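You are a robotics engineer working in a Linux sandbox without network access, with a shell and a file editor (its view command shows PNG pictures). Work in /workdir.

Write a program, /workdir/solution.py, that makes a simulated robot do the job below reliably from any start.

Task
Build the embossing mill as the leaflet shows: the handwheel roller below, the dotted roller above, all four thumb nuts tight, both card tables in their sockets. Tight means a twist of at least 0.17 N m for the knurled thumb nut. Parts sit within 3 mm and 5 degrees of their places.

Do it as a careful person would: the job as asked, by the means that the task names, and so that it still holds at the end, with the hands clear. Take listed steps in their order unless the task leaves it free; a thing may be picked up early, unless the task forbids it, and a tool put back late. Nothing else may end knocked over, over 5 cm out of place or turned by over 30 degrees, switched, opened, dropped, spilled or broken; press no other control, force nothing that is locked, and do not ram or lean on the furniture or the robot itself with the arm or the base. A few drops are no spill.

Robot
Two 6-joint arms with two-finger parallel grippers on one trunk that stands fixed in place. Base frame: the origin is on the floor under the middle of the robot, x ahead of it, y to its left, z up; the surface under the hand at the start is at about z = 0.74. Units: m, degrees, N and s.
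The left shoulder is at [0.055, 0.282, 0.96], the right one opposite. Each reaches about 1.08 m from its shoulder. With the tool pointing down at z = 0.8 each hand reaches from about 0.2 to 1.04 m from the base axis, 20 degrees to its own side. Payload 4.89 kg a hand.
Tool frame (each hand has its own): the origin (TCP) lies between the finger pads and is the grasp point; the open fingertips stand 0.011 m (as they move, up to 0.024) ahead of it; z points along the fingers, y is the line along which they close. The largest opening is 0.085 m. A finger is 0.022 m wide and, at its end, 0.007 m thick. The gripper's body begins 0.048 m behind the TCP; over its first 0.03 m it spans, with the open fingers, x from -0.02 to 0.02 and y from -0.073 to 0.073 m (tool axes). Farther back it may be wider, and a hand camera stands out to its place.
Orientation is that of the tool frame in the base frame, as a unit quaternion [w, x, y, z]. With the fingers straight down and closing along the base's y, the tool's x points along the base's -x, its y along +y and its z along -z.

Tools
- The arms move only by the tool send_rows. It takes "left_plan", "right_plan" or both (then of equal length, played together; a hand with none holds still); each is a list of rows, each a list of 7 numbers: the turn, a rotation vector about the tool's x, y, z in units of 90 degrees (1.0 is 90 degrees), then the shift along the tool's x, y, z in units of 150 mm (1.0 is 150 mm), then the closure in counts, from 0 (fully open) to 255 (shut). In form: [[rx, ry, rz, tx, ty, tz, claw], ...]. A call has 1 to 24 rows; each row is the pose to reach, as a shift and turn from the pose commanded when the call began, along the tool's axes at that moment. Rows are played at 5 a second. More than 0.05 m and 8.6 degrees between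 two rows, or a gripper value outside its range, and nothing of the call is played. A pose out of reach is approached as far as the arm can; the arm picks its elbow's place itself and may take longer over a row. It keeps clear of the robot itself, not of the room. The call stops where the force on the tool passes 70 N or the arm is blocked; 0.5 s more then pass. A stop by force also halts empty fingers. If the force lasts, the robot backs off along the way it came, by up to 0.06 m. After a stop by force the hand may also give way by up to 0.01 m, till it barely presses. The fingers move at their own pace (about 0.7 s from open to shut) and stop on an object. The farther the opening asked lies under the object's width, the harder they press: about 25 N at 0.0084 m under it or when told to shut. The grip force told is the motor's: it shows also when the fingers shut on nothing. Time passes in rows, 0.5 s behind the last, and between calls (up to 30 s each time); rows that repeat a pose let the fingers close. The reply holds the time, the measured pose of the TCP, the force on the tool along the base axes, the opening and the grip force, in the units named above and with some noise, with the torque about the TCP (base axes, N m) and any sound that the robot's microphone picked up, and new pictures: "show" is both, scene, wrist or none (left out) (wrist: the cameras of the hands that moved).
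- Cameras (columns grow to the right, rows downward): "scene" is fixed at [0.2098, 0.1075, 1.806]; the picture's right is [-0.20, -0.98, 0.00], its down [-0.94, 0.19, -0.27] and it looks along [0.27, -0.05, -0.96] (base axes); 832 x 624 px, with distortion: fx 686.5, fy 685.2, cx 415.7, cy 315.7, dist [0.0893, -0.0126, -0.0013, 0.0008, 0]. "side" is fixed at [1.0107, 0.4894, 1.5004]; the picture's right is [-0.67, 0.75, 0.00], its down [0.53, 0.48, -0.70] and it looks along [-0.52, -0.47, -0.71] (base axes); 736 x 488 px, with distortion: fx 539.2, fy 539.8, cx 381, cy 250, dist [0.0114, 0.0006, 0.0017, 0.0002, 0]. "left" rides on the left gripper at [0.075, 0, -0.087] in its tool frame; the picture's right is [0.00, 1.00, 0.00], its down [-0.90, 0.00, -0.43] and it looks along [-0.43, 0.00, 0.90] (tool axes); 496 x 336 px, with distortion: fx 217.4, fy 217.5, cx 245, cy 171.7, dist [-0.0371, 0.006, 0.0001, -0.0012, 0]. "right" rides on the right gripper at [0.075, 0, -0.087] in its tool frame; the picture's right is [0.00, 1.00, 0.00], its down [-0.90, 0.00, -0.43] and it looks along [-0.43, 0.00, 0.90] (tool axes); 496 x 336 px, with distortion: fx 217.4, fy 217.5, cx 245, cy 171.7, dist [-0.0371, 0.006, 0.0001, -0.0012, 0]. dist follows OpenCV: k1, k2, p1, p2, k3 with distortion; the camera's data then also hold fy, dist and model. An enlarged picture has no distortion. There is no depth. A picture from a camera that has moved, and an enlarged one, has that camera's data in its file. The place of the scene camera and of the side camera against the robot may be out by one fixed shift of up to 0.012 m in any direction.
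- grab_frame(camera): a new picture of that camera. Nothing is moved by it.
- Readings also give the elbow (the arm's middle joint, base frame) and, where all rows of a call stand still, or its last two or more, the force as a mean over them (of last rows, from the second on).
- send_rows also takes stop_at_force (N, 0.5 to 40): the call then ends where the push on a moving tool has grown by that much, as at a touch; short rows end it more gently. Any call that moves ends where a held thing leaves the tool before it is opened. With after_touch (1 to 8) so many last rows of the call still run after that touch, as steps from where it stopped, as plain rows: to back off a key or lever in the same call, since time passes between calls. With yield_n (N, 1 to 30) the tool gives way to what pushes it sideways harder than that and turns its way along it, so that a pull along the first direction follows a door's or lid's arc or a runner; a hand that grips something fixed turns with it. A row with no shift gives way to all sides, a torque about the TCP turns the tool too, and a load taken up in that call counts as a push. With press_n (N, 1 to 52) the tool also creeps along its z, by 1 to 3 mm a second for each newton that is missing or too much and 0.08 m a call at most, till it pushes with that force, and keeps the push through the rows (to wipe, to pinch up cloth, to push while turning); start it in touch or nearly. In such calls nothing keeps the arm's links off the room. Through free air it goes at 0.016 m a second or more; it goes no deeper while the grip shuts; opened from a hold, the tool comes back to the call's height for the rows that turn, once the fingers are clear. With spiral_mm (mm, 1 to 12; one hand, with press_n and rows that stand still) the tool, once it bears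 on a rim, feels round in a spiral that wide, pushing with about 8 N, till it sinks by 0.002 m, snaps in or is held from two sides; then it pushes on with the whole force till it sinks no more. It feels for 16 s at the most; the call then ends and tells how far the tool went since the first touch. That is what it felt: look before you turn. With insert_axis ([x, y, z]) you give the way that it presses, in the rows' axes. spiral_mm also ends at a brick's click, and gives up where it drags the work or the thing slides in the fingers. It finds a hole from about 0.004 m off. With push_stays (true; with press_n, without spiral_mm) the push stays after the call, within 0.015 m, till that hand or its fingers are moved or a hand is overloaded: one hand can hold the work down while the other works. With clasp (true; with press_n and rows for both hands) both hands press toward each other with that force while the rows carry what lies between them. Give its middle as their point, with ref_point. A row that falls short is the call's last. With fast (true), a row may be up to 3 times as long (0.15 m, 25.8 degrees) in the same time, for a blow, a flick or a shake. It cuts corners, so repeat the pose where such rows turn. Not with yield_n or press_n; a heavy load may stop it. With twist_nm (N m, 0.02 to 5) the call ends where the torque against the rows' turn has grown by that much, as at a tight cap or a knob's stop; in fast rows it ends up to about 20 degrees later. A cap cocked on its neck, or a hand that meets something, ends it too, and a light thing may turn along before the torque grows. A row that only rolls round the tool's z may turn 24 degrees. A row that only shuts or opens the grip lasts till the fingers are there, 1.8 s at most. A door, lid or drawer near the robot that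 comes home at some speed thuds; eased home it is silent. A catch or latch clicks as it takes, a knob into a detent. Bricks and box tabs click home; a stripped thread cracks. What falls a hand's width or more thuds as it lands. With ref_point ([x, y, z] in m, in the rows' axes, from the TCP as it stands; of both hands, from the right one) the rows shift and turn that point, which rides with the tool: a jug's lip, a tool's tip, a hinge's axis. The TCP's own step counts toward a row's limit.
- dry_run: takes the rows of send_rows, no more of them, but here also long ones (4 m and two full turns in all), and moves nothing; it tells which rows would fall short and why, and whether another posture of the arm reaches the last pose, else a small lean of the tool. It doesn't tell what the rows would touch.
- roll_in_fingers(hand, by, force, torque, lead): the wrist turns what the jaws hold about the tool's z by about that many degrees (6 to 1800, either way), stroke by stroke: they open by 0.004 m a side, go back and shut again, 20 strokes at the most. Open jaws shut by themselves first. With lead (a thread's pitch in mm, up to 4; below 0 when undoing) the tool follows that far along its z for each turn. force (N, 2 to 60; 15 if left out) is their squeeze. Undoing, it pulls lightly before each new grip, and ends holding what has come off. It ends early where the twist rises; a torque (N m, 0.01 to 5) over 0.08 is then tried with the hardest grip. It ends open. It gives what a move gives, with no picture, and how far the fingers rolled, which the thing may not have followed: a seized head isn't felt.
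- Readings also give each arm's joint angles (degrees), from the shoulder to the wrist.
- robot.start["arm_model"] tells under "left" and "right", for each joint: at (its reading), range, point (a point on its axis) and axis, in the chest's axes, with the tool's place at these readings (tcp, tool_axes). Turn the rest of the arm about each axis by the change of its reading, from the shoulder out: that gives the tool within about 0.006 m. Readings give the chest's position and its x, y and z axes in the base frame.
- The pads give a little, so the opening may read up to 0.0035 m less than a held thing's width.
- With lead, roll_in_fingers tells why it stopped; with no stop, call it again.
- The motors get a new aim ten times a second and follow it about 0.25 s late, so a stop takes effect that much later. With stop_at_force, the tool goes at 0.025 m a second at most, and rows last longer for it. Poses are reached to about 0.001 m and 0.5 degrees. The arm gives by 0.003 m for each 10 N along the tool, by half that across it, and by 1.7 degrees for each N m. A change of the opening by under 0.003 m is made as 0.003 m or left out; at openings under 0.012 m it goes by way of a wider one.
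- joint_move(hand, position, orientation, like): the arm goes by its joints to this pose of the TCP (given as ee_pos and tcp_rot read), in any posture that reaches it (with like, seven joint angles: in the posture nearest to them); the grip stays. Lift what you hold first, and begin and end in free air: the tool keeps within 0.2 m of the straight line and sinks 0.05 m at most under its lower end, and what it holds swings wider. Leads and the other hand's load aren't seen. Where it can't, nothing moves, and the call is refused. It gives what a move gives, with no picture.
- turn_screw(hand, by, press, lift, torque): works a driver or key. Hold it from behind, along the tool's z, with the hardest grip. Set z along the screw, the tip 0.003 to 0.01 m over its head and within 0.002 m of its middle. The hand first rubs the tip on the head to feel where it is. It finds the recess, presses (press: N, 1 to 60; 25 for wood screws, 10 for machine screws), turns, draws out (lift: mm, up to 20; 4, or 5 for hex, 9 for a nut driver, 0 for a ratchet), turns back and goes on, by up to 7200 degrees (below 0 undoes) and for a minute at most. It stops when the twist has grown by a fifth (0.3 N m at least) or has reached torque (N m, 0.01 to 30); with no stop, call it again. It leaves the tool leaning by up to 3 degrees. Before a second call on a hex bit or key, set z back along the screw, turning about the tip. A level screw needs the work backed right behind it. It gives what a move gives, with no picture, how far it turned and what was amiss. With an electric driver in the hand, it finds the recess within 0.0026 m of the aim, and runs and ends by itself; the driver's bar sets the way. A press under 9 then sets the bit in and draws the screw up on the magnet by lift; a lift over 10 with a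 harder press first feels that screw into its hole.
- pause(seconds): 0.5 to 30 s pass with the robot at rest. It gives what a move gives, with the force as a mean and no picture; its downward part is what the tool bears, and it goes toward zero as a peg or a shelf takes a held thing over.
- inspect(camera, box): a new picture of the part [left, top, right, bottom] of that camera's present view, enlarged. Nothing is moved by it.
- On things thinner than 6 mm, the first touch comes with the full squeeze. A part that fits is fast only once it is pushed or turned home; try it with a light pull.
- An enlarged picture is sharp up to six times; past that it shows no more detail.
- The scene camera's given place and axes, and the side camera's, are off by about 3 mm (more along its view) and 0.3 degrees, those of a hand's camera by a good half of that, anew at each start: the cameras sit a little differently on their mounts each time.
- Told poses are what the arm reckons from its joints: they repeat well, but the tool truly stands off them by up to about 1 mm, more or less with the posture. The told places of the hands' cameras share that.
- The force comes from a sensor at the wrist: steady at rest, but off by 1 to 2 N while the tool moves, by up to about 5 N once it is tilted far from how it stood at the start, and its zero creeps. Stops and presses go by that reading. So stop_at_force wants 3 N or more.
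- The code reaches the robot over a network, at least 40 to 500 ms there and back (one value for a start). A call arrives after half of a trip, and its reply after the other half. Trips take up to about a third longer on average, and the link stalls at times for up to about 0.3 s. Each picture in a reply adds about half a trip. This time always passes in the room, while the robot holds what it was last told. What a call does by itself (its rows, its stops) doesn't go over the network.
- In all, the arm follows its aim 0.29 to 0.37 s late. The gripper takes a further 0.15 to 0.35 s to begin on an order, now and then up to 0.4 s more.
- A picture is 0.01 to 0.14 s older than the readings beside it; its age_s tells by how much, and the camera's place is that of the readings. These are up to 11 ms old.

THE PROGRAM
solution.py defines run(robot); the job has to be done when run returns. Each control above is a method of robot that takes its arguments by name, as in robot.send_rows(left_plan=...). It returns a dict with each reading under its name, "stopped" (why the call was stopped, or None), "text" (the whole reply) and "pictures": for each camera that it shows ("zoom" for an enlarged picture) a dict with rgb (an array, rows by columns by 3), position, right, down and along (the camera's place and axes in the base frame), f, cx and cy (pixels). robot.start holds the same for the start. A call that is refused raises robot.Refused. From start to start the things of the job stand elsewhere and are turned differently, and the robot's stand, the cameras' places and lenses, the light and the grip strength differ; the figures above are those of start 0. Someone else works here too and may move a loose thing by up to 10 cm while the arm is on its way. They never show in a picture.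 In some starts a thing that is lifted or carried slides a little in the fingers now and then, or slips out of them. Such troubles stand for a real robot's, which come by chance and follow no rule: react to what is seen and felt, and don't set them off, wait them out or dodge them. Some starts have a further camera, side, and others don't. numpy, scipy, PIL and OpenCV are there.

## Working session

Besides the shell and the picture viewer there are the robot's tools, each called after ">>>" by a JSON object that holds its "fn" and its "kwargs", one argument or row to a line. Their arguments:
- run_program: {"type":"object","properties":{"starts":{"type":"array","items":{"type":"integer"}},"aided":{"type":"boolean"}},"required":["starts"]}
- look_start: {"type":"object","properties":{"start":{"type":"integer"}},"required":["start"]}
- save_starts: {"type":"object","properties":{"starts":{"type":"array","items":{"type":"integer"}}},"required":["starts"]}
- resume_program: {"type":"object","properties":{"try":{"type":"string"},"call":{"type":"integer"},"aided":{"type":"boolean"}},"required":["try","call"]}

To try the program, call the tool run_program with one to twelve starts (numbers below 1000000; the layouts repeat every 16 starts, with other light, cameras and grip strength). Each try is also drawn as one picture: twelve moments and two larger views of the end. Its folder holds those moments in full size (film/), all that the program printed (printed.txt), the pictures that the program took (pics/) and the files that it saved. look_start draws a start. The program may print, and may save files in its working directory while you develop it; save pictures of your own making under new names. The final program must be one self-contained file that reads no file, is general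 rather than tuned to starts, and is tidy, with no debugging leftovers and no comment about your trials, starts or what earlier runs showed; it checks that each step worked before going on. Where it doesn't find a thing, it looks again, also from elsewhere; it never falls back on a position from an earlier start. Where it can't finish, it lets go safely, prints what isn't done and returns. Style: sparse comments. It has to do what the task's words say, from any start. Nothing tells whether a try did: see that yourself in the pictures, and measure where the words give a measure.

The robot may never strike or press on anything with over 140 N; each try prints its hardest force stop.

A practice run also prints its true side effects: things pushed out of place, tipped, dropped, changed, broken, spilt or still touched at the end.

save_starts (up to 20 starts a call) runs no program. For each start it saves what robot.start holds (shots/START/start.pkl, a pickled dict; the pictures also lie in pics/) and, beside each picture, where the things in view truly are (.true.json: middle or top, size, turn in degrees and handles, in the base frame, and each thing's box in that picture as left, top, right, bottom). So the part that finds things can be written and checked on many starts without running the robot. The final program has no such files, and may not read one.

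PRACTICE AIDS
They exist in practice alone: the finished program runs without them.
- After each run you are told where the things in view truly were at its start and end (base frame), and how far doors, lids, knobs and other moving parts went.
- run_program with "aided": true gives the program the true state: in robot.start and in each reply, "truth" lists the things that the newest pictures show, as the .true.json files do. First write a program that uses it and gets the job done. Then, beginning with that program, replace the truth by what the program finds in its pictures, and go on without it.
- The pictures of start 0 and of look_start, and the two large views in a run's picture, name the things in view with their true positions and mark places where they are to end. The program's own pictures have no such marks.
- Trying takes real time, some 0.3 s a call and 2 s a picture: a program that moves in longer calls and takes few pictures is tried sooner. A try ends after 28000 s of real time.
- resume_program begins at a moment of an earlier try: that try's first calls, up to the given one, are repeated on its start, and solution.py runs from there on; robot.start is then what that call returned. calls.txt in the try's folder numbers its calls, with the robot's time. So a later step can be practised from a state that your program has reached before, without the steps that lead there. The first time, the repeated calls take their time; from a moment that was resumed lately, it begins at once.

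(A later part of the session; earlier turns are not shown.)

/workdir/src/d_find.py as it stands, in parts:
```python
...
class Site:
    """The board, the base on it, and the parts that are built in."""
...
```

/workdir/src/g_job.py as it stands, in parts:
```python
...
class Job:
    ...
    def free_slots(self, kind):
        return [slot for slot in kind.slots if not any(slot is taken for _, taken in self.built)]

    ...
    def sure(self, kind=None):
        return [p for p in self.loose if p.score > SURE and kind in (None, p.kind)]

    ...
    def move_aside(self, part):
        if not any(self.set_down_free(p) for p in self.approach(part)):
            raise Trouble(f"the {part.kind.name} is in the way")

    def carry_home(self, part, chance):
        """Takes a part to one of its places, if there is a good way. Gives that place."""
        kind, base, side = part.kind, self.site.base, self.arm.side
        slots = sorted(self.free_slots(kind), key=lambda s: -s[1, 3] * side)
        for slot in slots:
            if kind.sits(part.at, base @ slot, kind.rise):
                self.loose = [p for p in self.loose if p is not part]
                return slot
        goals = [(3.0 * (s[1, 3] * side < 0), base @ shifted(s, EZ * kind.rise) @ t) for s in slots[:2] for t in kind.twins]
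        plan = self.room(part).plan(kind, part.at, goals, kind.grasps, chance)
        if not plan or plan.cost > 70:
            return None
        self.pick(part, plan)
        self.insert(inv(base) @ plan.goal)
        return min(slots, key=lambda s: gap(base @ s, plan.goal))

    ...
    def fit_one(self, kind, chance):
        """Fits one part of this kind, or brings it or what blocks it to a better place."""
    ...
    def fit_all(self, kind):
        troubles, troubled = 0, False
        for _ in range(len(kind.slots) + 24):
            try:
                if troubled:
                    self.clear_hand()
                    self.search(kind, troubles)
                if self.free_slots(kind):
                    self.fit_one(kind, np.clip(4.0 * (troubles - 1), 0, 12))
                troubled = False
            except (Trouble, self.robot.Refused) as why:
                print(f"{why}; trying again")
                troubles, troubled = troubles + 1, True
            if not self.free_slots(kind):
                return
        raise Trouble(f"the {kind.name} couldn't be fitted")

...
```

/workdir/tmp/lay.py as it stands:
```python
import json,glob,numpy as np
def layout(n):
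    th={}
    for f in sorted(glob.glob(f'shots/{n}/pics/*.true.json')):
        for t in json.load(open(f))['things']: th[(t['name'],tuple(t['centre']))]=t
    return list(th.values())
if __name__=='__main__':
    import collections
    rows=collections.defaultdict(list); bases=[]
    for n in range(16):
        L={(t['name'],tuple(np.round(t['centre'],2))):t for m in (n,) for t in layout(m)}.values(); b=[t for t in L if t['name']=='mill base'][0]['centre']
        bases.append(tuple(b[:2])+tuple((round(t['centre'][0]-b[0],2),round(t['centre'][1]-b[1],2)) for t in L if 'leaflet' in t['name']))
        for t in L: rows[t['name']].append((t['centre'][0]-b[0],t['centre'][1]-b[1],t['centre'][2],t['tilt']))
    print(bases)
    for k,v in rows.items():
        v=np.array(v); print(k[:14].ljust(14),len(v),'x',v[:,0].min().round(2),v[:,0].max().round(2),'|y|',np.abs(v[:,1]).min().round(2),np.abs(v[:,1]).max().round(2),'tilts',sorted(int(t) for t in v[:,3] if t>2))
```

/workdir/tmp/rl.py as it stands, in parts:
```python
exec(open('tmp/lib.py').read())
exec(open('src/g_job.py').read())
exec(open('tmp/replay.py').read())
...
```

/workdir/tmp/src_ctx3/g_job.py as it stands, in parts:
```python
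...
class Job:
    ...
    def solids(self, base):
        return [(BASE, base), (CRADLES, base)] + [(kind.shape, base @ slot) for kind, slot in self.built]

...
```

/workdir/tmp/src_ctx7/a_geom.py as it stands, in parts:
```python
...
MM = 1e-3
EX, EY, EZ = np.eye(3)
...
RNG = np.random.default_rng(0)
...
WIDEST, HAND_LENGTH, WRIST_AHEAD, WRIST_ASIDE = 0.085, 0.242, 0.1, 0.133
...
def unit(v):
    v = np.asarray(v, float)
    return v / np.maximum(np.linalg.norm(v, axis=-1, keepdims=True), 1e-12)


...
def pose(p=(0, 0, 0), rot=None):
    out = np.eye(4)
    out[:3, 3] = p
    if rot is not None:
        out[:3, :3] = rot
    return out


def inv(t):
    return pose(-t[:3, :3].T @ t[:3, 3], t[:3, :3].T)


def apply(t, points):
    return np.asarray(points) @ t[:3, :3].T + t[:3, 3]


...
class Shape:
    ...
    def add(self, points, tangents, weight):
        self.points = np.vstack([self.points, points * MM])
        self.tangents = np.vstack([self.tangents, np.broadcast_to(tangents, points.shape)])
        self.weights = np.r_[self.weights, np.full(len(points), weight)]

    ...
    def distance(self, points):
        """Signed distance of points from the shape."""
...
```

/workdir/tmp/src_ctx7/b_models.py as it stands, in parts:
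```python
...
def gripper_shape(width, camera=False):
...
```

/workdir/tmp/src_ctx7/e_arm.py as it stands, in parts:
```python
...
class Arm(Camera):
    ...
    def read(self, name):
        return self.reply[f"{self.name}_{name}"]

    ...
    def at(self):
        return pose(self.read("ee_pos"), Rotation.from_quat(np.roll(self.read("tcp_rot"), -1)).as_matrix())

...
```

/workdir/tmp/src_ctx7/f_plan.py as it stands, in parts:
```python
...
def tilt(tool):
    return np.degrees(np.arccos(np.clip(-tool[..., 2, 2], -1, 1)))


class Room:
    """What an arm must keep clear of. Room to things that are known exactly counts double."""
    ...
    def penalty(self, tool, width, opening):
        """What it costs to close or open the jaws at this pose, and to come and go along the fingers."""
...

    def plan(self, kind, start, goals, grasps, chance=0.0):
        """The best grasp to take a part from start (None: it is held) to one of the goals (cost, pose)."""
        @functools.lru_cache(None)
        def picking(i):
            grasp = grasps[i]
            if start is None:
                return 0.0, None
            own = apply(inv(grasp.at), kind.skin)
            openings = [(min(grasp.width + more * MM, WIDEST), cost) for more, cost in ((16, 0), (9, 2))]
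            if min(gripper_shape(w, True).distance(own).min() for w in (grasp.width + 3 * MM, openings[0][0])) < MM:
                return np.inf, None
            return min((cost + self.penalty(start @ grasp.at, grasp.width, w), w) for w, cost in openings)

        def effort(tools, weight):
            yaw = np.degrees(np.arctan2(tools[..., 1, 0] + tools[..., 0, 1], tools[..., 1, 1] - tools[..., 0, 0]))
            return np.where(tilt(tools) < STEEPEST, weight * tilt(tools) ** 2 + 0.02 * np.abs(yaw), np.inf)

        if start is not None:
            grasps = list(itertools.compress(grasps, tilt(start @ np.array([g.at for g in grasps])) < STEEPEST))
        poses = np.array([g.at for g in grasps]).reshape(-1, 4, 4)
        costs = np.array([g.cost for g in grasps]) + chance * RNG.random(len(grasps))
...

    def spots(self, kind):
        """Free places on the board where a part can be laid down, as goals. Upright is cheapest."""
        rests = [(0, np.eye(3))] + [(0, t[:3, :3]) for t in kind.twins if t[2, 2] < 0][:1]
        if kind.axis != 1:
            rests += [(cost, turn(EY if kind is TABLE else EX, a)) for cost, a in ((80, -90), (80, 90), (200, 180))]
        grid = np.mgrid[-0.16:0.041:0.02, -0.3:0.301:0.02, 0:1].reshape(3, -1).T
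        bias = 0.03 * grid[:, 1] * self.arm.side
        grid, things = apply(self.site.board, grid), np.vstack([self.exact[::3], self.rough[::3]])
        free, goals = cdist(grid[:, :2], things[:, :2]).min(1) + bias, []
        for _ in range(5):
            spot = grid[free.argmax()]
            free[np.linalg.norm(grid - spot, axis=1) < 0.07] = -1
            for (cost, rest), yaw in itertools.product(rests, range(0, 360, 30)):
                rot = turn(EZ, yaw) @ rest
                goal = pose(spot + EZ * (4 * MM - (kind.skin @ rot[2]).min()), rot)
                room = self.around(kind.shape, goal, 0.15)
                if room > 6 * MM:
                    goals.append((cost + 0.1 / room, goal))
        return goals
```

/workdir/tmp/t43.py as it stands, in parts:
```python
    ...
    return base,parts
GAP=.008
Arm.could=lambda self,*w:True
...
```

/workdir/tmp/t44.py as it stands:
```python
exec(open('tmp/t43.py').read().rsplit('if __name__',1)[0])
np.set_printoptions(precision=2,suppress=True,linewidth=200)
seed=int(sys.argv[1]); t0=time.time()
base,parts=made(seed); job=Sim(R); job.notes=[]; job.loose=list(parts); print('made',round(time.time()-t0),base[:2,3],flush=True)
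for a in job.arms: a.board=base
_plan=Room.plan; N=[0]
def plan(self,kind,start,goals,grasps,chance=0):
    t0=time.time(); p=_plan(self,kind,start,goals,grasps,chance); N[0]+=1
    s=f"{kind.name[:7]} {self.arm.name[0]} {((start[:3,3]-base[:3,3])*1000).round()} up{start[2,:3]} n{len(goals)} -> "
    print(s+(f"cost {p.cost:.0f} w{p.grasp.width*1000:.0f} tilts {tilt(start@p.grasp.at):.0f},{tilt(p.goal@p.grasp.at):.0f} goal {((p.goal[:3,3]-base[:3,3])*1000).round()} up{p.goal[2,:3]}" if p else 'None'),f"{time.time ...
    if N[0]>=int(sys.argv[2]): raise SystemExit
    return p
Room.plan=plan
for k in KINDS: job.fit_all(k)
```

```bash
cd /workdir && export OMP_NUM_THREADS=1 OPENBLAS_NUM_THREADS=1; sed -i 's/^np.set_printoptions/import faulthandler; faulthandler.dump_traceback_later(float(sys.argv[3]),exit=True)\nnp.set_printoptions/' tmp/t44.py; timeout 200 python3 tmp/t44.py 40 30 120 2>&1 | tail -n +8 | cut -c1-170 | head -40
```

```text
bearing l [-98. 392.   6.] up[0.14 0.1  0.98] n4 -> cost 6 w78 tilts 10,0 goal [ 0. 70. 72.] up[0. 0. 1.] 2.3s
bearing l [ 98. -23.  10.] up[0. 1. 0.] n2 -> None 0.1s
bearing l [ 98. -23.  10.] up[0. 1. 0.] n240 -> cost 85 w78 tilts 0,0 goal [  20. -300.   14.] up[0. 1. 0.] 0.6s
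bearing r [  20. -300.   10.] up[0. 1. 0.] n2 -> cost 53 w78 tilts 37,52 goal [  0. -70.  72.] up[0. 0. 1.] 0.7s
thumb n r [ 110. -343.    5.] up[ 0.   -0.34  0.94] n48 -> cost 3 w22 tilts 16,8 goal [ 28. -70.  93.] up[0. 0. 1.] 1.2s
thumb n r [   1. -108.    6.] up[0. 0. 1.] n48 -> None 35.3s
thumb n r [   1. -108.    6.] up[0. 0. 1.] n240 -> None 34.5s
Timeout (0:02:00)!
Thread 0x00007f6fbf69e780 (most recent call first):
  File "<string>", line 177 in distance
  File "<string>", line 1131 in <genexpr>
  File "<string>", line 1131 in picking
  File "<string>", line 1150 in plan
  File "/workdir/tmp/t44.py", line 9 in plan
  File "<string>", line 1561 in carry_home
  File "<string>", line 1588 in fit_one
  File "<string>", line 1607 in fit_all
  File "/workdir/tmp/t44.py", line 15 in <module>
```

```bash
cd /workdir && cat > tmp/t45.py <<'E'
exec(open('tmp/lay.py').read().rsplit('if __name__',1)[0])
from scipy.spatial.distance import cdist
def rect(t):
    a=np.radians(t['yaw']); R=np.array([[np.cos(a),-np.sin(a)],[np.sin(a),np.cos(a)]]); s=np.array(t['size'][:2])/2
    g=np.stack(np.meshgrid(np.linspace(-1,1,25),np.linspace(-1,1,25)),-1).reshape(-1,2)
    if 'nut' in t['name']: g=g[np.linalg.norm(g,axis=1)<=1]
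    return t['centre'][:2]+(g*s)@R.T
for n in range(16):
    L=list({(t['name'],tuple(np.round(t['centre'],2))):t for t in layout(n)}.values()); b=[t for t in L if t['name']=='mill base'][0]
    P=[t for t in L if t['name'] not in('mill base','grey work board','embossing mill leaflet')]
    near=sorted((cdist(rect(t),rect(b)).min(),t['name'][:7],np.round((np.array(t['centre'][:2])-b['centre'][:2])*1000).astype(int).tolist()) for t in P)[:3]
    pp=sorted(cdist(rect(t),rect(u)).min() for i,t in enumerate(P) for u in P[:i] if 'roller' not in t['name']+u['name'])[:3]
    print(n,' '.join(f"{d*1000:.0f}{k}{p}" for d,k,p in near),'| pairs',np.round(np.array(pp)*1000))
E
python3 tmp/t45.py
```

```text
0 16lower b[95, -18] 54knurled[-72, 152] 58handwhe[-145, -131] | pairs [20. 26. 35.]
1 15spacer [-36, -123] 47spacer [-30, 145] 58handwhe[-145, -131] | pairs [16. 18. 22.]
2 19spacer [-23, 126] 24knurled[-98, 45] 53lower b[39, -181] | pairs [41. 41. 43.]
3 21knurled[-90, -105] 50bearing[65, -160] 59bearing[-10, 173] | pairs [21. 21. 28.]
4 29knurled[-104, 87] 39spacer [-55, -167] 44knurled[-114, -111] | pairs [34. 47. 54.]
5 24bearing[-99, -107] 47spacer [-30, 145] 58handwhe[-145, -131] | pairs [19. 19. 37.]
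6 20knurled[95, 39] 33bearing[-46, -159] 47lower b[-103, 165] | pairs [39. 57. 58.]
7 25knurled[-100, 54] 26knurled[41, -125] 39lower b[-30, 143] | pairs [37. 52. 54.]
8 25spacer [86, -149] 44knurled[-119, 4] 51knurled[-91, 144] | pairs [20. 25. 51.]
9 13knurled[88, -39] 45bearing[34, 173] 58handwhe[-145, -131] | pairs [26. 28. 31.]
10 17knurled[-38, -116] 25knurled[-100, 42] 58handwhe[-145, -131] | pairs [21. 45. 48.]
11 58handwhe[-145, -131] 68dotted [-145, 115] 82knurled[-157, 3] | pairs [24. 35. 36.]
12 38lower b[39, 165] 68dotted [-145, 115] 70knurled[-145, -81] | pairs [16. 19. 22.]
13 19spacer [10, 117] 21knurled[96, -32] 40knurled[97, 127] | pairs [37. 49. 51.]
14 27knurled[-101, 95] 41bearing[-144, 9] 41spacer [-53, -163] | pairs [19. 38. 40.]
15 47spacer [-30, -145] 58handwhe[-145, -131] 68dotted [-145, 115] | pairs [20. 22. 28.]
```

```bash
cd /workdir && python3 - <<'E'
def rep(a,b):
    global s
    assert s.count(a)==1,(s.count(a),a)
    s=s.replace(a,b)
p='src/f_plan.py'; s=open(p).read()
rep('''    def plan(self, kind, start, goals, grasps, chance=0.0):
        """The best grasp to take a part from start (None: it is held) to one of the goals (cost, pose)."""
        @functools.lru_cache(None)
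        def picking(i):
            grasp = grasps[i]
            if start is None:
                return 0.0, None
            own = apply(inv(grasp.at), kind.skin)
            openings = [(min(grasp.width + more * MM, WIDEST), cost) for more, cost in ((16, 0), (9, 2))]
            if min(gripper_shape(w, True).distance(own).min() for w in (grasp.width + 3 * MM, openings[0][0])) < MM:
                return np.inf, None
            return min((cost + self.penalty(start @ grasp.at, grasp.width, w), w) for w, cost in openings)
''','''    def taking(self, kind, at, grasp):
        """What it costs to take a part with this grasp, and how far to open the jaws for it."""
        own = apply(inv(grasp.at), kind.skin)
        openings = [(min(grasp.width + more * MM, WIDEST), cost) for more, cost in ((16, 0), (9, 2))]
        if min(gripper_shape(w, True).distance(own).min() for w in (grasp.width + 3 * MM, openings[0][0])) < MM:
            return np.inf, None
        return min((cost + self.penalty(at @ grasp.at, grasp.width, w), w) for w, cost in openings)

    def can_take(self, part):
        """Whether there is an easy way to take a part from above."""
        grasps = [g for g in part.kind.grasps if tilt(part.at @ g.at) < 10]
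        return any(self.taking(part.kind, part.at, g)[0] < 15 for g in sorted(grasps, key=lambda g: g.cost))

    def plan(self, kind, start, goals, grasps, chance=0.0):
        """The best grasp to take a part from start (None: it is held) to one of the goals (cost, pose)."""
        @functools.lru_cache(None)
        def picking(i):
            return (0.0, None) if start is None else self.taking(kind, start, grasps[i])
''')
rep('''    def spots(self, kind):''','''    def righting(self, at):
        """What it would cost to lean the tool toward the top of a part that lies on its side."""
        x, z = unit(EZ - at[:3, 2]), -unit(EZ + at[:3, 2])
        return min(self.penalty(pose(at[:3, 3] - 0.035 * z, np.c_[x, np.cross(z, x), z]), WIDEST, WIDEST), 60)

    def spots(self, kind):''')
rep("bias = 0.03 * grid[:, 1] * self.arm.side","bias = 0.03 * (grid[:, 1] * self.arm.side > -0.03)")
rep('''                    goals.append((cost + 0.1 / room, goal))''','''                    later = self.righting(goal) + 10 * RNG.random() if abs(rot[2, 2]) < 0.5 else 0
                    goals.append((cost + later + 0.1 / room, goal))''')
open(p,'w').write(s)
p='src/g_job.py'; s=open(p).read()
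rep('''    def carry_home(self, part, chance):''','''    def shut_in(self, kind):
        """A loose part that those of this kind would touch or shut in once they are on the mill, or None."""
        coming = [(kind, slot) for slot in self.free_slots(kind)]
        site = Site(self.arm.board, self.drift, self.built + coming)
        now, later = Room(self.arm, self.site, []), Room(self.arm, site, [])
        for part in self.sure():
            skin = apply(part.at, part.kind.skin)
            room = min(shape.distance(apply(inv(at), skin)).min() for shape, at in site.solids[-len(coming):])
            if part.kind is not kind and room < 0.06:
                if room < 4 * MM or not later.can_take(part) and now.can_take(part):
                    return part
        return None

    def carry_home(self, part, chance):''')
rep('''                if self.free_slots(kind):
                    self.fit_one(kind, np.clip(4.0 * (troubles - 1), 0, 12))
''','''                blocker = self.shut_in(kind) if self.free_slots(kind) and troubles < 5 else None
                if blocker:
                    self.move_aside(blocker)
                elif self.free_slots(kind):
                    self.fit_one(kind, np.clip(4.0 * (troubles - 1), 0, 12))
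''')
open(p,'w').write(s)
E
sed -i 's/^GAP=.008/GAP=.012/' tmp/t43.py; sed -i 's/^GAP=.012/GAP=float(__import__("os").environ.get("GAP",.012))/' tmp/t43.py
export OMP_NUM_THREADS=1 OPENBLAS_NUM_THREADS=1 GAP=.008; (timeout 200 python3 tmp/t44.py 2 12 150 > tmp/o1.txt 2>&1 &) ; timeout 200 python3 tmp/t44.py 40 30 150 2>&1 | cut -c1-150| head -30; cut -c1-150 tmp/o1.txt
```

```text
made 1 [0.58 0.04]
lower b l [-240.  202.    7.] up[ 0.13 -0.12  0.98] n4 -> cost 4 w20 tilts 10,0 goal [ 0. 70. 28.] up[0. 0. 1.] 4.0s
lower b r [  92. -174.   10.] up[0. 0. 1.] n2 -> cost 1 w20 tilts 0,0 goal [  0. -70.  28.] up[0. 0. 1.] 5.7s
thumb n r [   1. -108.    6.] up[0. 0. 1.] n240 -> cost 4 w22 tilts 0,0 goal [   0. -220.   10.] up[0. 0. 1.] 2.4s
handwhe r [-182. -144.   23.] up[0. 0. 1.] n1 -> cost 5 w26 tilts 0,0 goal [ 0.  0. 38.] up[0. 0. 1.] 1.1s
spacer  r [-213. -361.   13.] up[0. 0. 1.] n8 -> cost 2 w78 tilts 0,0 goal [  0. -70.  51.] up[0. 0. 1.] 0.8s
spacer  l [-221.  412.    4.] up[0. 0. 1.] n4 -> cost 3 w78 tilts 8,8 goal [ 0. 70. 51.] up[0. 0. 1.] 0.7s
dotted  l [-145.  115.   26.] up[0. 0. 1.] n2 -> cost 4 w26 tilts 0,0 goal [ 0.  0. 64.] up[0. 0. 1.] 0.5s
bearing l [-98. 392.   6.] up[0.14 0.1  0.98] n4 -> cost 6 w78 tilts 10,0 goal [ 0. 70. 72.] up[0. 0. 1.] 2.1s
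bearing l [ 98. -23.  10.] up[0. 1. 0.] n2 -> None 0.1s
bearing l [ 98. -23.  10.] up[0. 1. 0.] n224 -> cost 88 w78 tilts 0,0 goal [ 40. 240.  14.] up[0. 1. 0.] 1.9s
bearing l [ 40. 240.  10.] up[0. 1. 0.] n2 -> cost 58 w78 tilts 37,52 goal [  0. -70.  72.] up[0. 0. 1.] 1.1s
thumb n r [   0. -220.    6.] up[0. 0. 1.] n48 -> cost 1 w22 tilts 0,0 goal [ 28. -70.  93.] up[0. 0. 1.] 0.4s
thumb n r [ 110. -343.    5.] up[ 0.   -0.34  0.94] n48 -> cost 3 w22 tilts 16,8 goal [-28. -70.  93.] up[0. 0. 1.] 1.3s
thumb n l [-164.  279.    6.] up[0. 0. 1.] n48 -> cost 1 w22 tilts 0,0 goal [28. 70. 93.] up[0. 0. 1.] 0.6s
thumb n l [-86. 242.   6.] up[0. 0. 1.] n24 -> cost 2 w22 tilts 0,0 goal [-28.  70.  93.] up[0. 0. 1.] 1.0s
card ta l [-31. 310.  23.] up[0. 0. 1.] n4 -> cost 14 w5 tilts 0,0 goal [42.  0. 41.] up[0. 0. 1.] 1.9s
card ta r [-112. -284.   23.] up[0. 0. 1.] n2 -> cost 14 w5 tilts 0,0 goal [-42.   0.  41.] up[0. 0. 1.] 2.2s
made 0 [0.48 0.04]
lower b l [-183.  371.   10.] up[ 0.  0. -1.] n4 -> None 0.0s
lower b l [-183.  371.   10.] up[ 0.  0. -1.] n200 -> cost 123 w78 tilts 53,38 goal [-60. 300.  14.] up[0. 1. 0.] 1.9s
lower b l [-60. 300.  10.] up[0. 1. 0.] n4 -> cost 38 w78 tilts 45,45 goal [ 0. 70. 28.] up[0. 0. 1.] 2.9s
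lower b r [ -61. -329.   10.] up[0. 0. 1.] n2 -> cost 1 w20 tilts 0,0 goal [  0. -70.  28.] up[0. 0. 1.] 2.7s
handwhe r [-198.  -77.   23.] up[0. 0. 1.] n1 -> cost 7 w26 tilts 0,0 goal [ 0.  0. 38.] up[0. 0. 1.] 1.5s
spacer  r [   7. -228.   13.] up[0. 0. 1.] n8 -> cost 3 w78 tilts 0,0 goal [  0. -70.  51.] up[0. 0. 1.] 0.7s
spacer  l [-15. 171.  13.] up[0. 0. 1.] n4 -> cost 3 w78 tilts 0,0 goal [ 0. 70. 51.] up[0. 0. 1.] 1.0s
dotted  l [-145.  115.   26.] up[0. 0. 1.] n2 -> cost 4 w26 tilts 0,0 goal [ 0.  0. 64.] up[0. 0. 1.] 0.5s
bearing l [ 68. 184.   8.] up[0. 0. 1.] n4 -> cost 6 w78 tilts 0,0 goal [ 0. 70. 72.] up[0. 0. 1.] 2.2s
bearing r [ 110. -171.    9.] up[ 0.18  0.97 -0.16] n2 -> None 0.0s
bearing r [ 110. -171.    9.] up[ 0.18  0.97 -0.16] n240 -> cost 95 w16 tilts 10,15 goal [-100. -280.   14.] up[0. 1. 0.] 1.8s
bearing r [-100. -280.   10.] up[0. 1. 0.] n2 -> cost 41 w78 tilts 52,38 goal [  0. -70.  72.] up[0. 0. 1.] 2.4s
```

```bash
cd /workdir && export OMP_NUM_THREADS=1 OPENBLAS_NUM_THREADS=1; grep -h "= plan <" runs/0{19,20}_*/log.txt | grep -E "tilt[2-6][0-9]" | cut -c1-150 | head -20; (timeout 3000 python3 tmp/t43.py 100 180 > tmp/o1.txt 2>&1 &) ; timeout 3000 python3 tmp/t43.py 200 280 > tmp/o2.txt 2>&1; sleep 5
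```

```text
 101    205   = plan <cost 20 w20/36 at[-37.4   0.   22.6] tilt22 goal [-0. 70. 28.] z[ 0.   0.  57.3] h-90.0> cpu 9.3
 365    698   = plan <cost 35 w22/38 at[ -0. -19.  16.] tilt53 goal [-28.4 -70.2  92.5] z[ 0.  -0.  57.3] h150.7> cpu 7.1
 240    476   = plan <cost 41 w78/85 at[ 0.   9.6 12.5] tilt37 goal [  0.3 -70.9  72. ] z[ 0.   0.  57.3] h-90.0> cpu 3.0
 498   1045   = plan <cost 23 w22/38 at[ -0.  -14.5  20.5] tilt37 goal [ 28.2 -69.9  92.5] z[-0.  -0.  57.3] h0.1> cpu 6.6
 155    284   = plan <cost 40 w78/85 at[ 0.  10.9  8.4] tilt52 goal [ -0.  -70.5  51. ] z[ 0.  -0.  57.3] h-90.0> cpu 0.8
 159    331   = plan <cost 38 w78/85 at[  0.  -11.2 -11.2] tilt45 goal [-0.2 70.1 51. ] z[  0.   -0.  -57.3] h-90.0> cpu 3.0
  49     93   = plan <cost 18 w78/85 at[ 0.  -6.  14.6] tilt22 goal [ 0. 70. 28.] z[ 0.   0.  57.3] h90.0> cpu 13.5
 184    367   = plan <cost 40 w78/85 at[ 0.   9.8 -9.8] tilt45 goal [ -0.3 -70.2  51. ] z[  0.   -0.  -57.3] h-90.0> cpu 2.2
 211    399   = plan <cost 39 w78/85 at[ 0.  11.2 11.2] tilt45 goal [-0.  70.3 51. ] z[ 0.   0.  57.3] h90.0> cpu 0.9
Still running in the background as job /tmp/bash_jobs.1000/1a39d621fcee (pid 8664).
```

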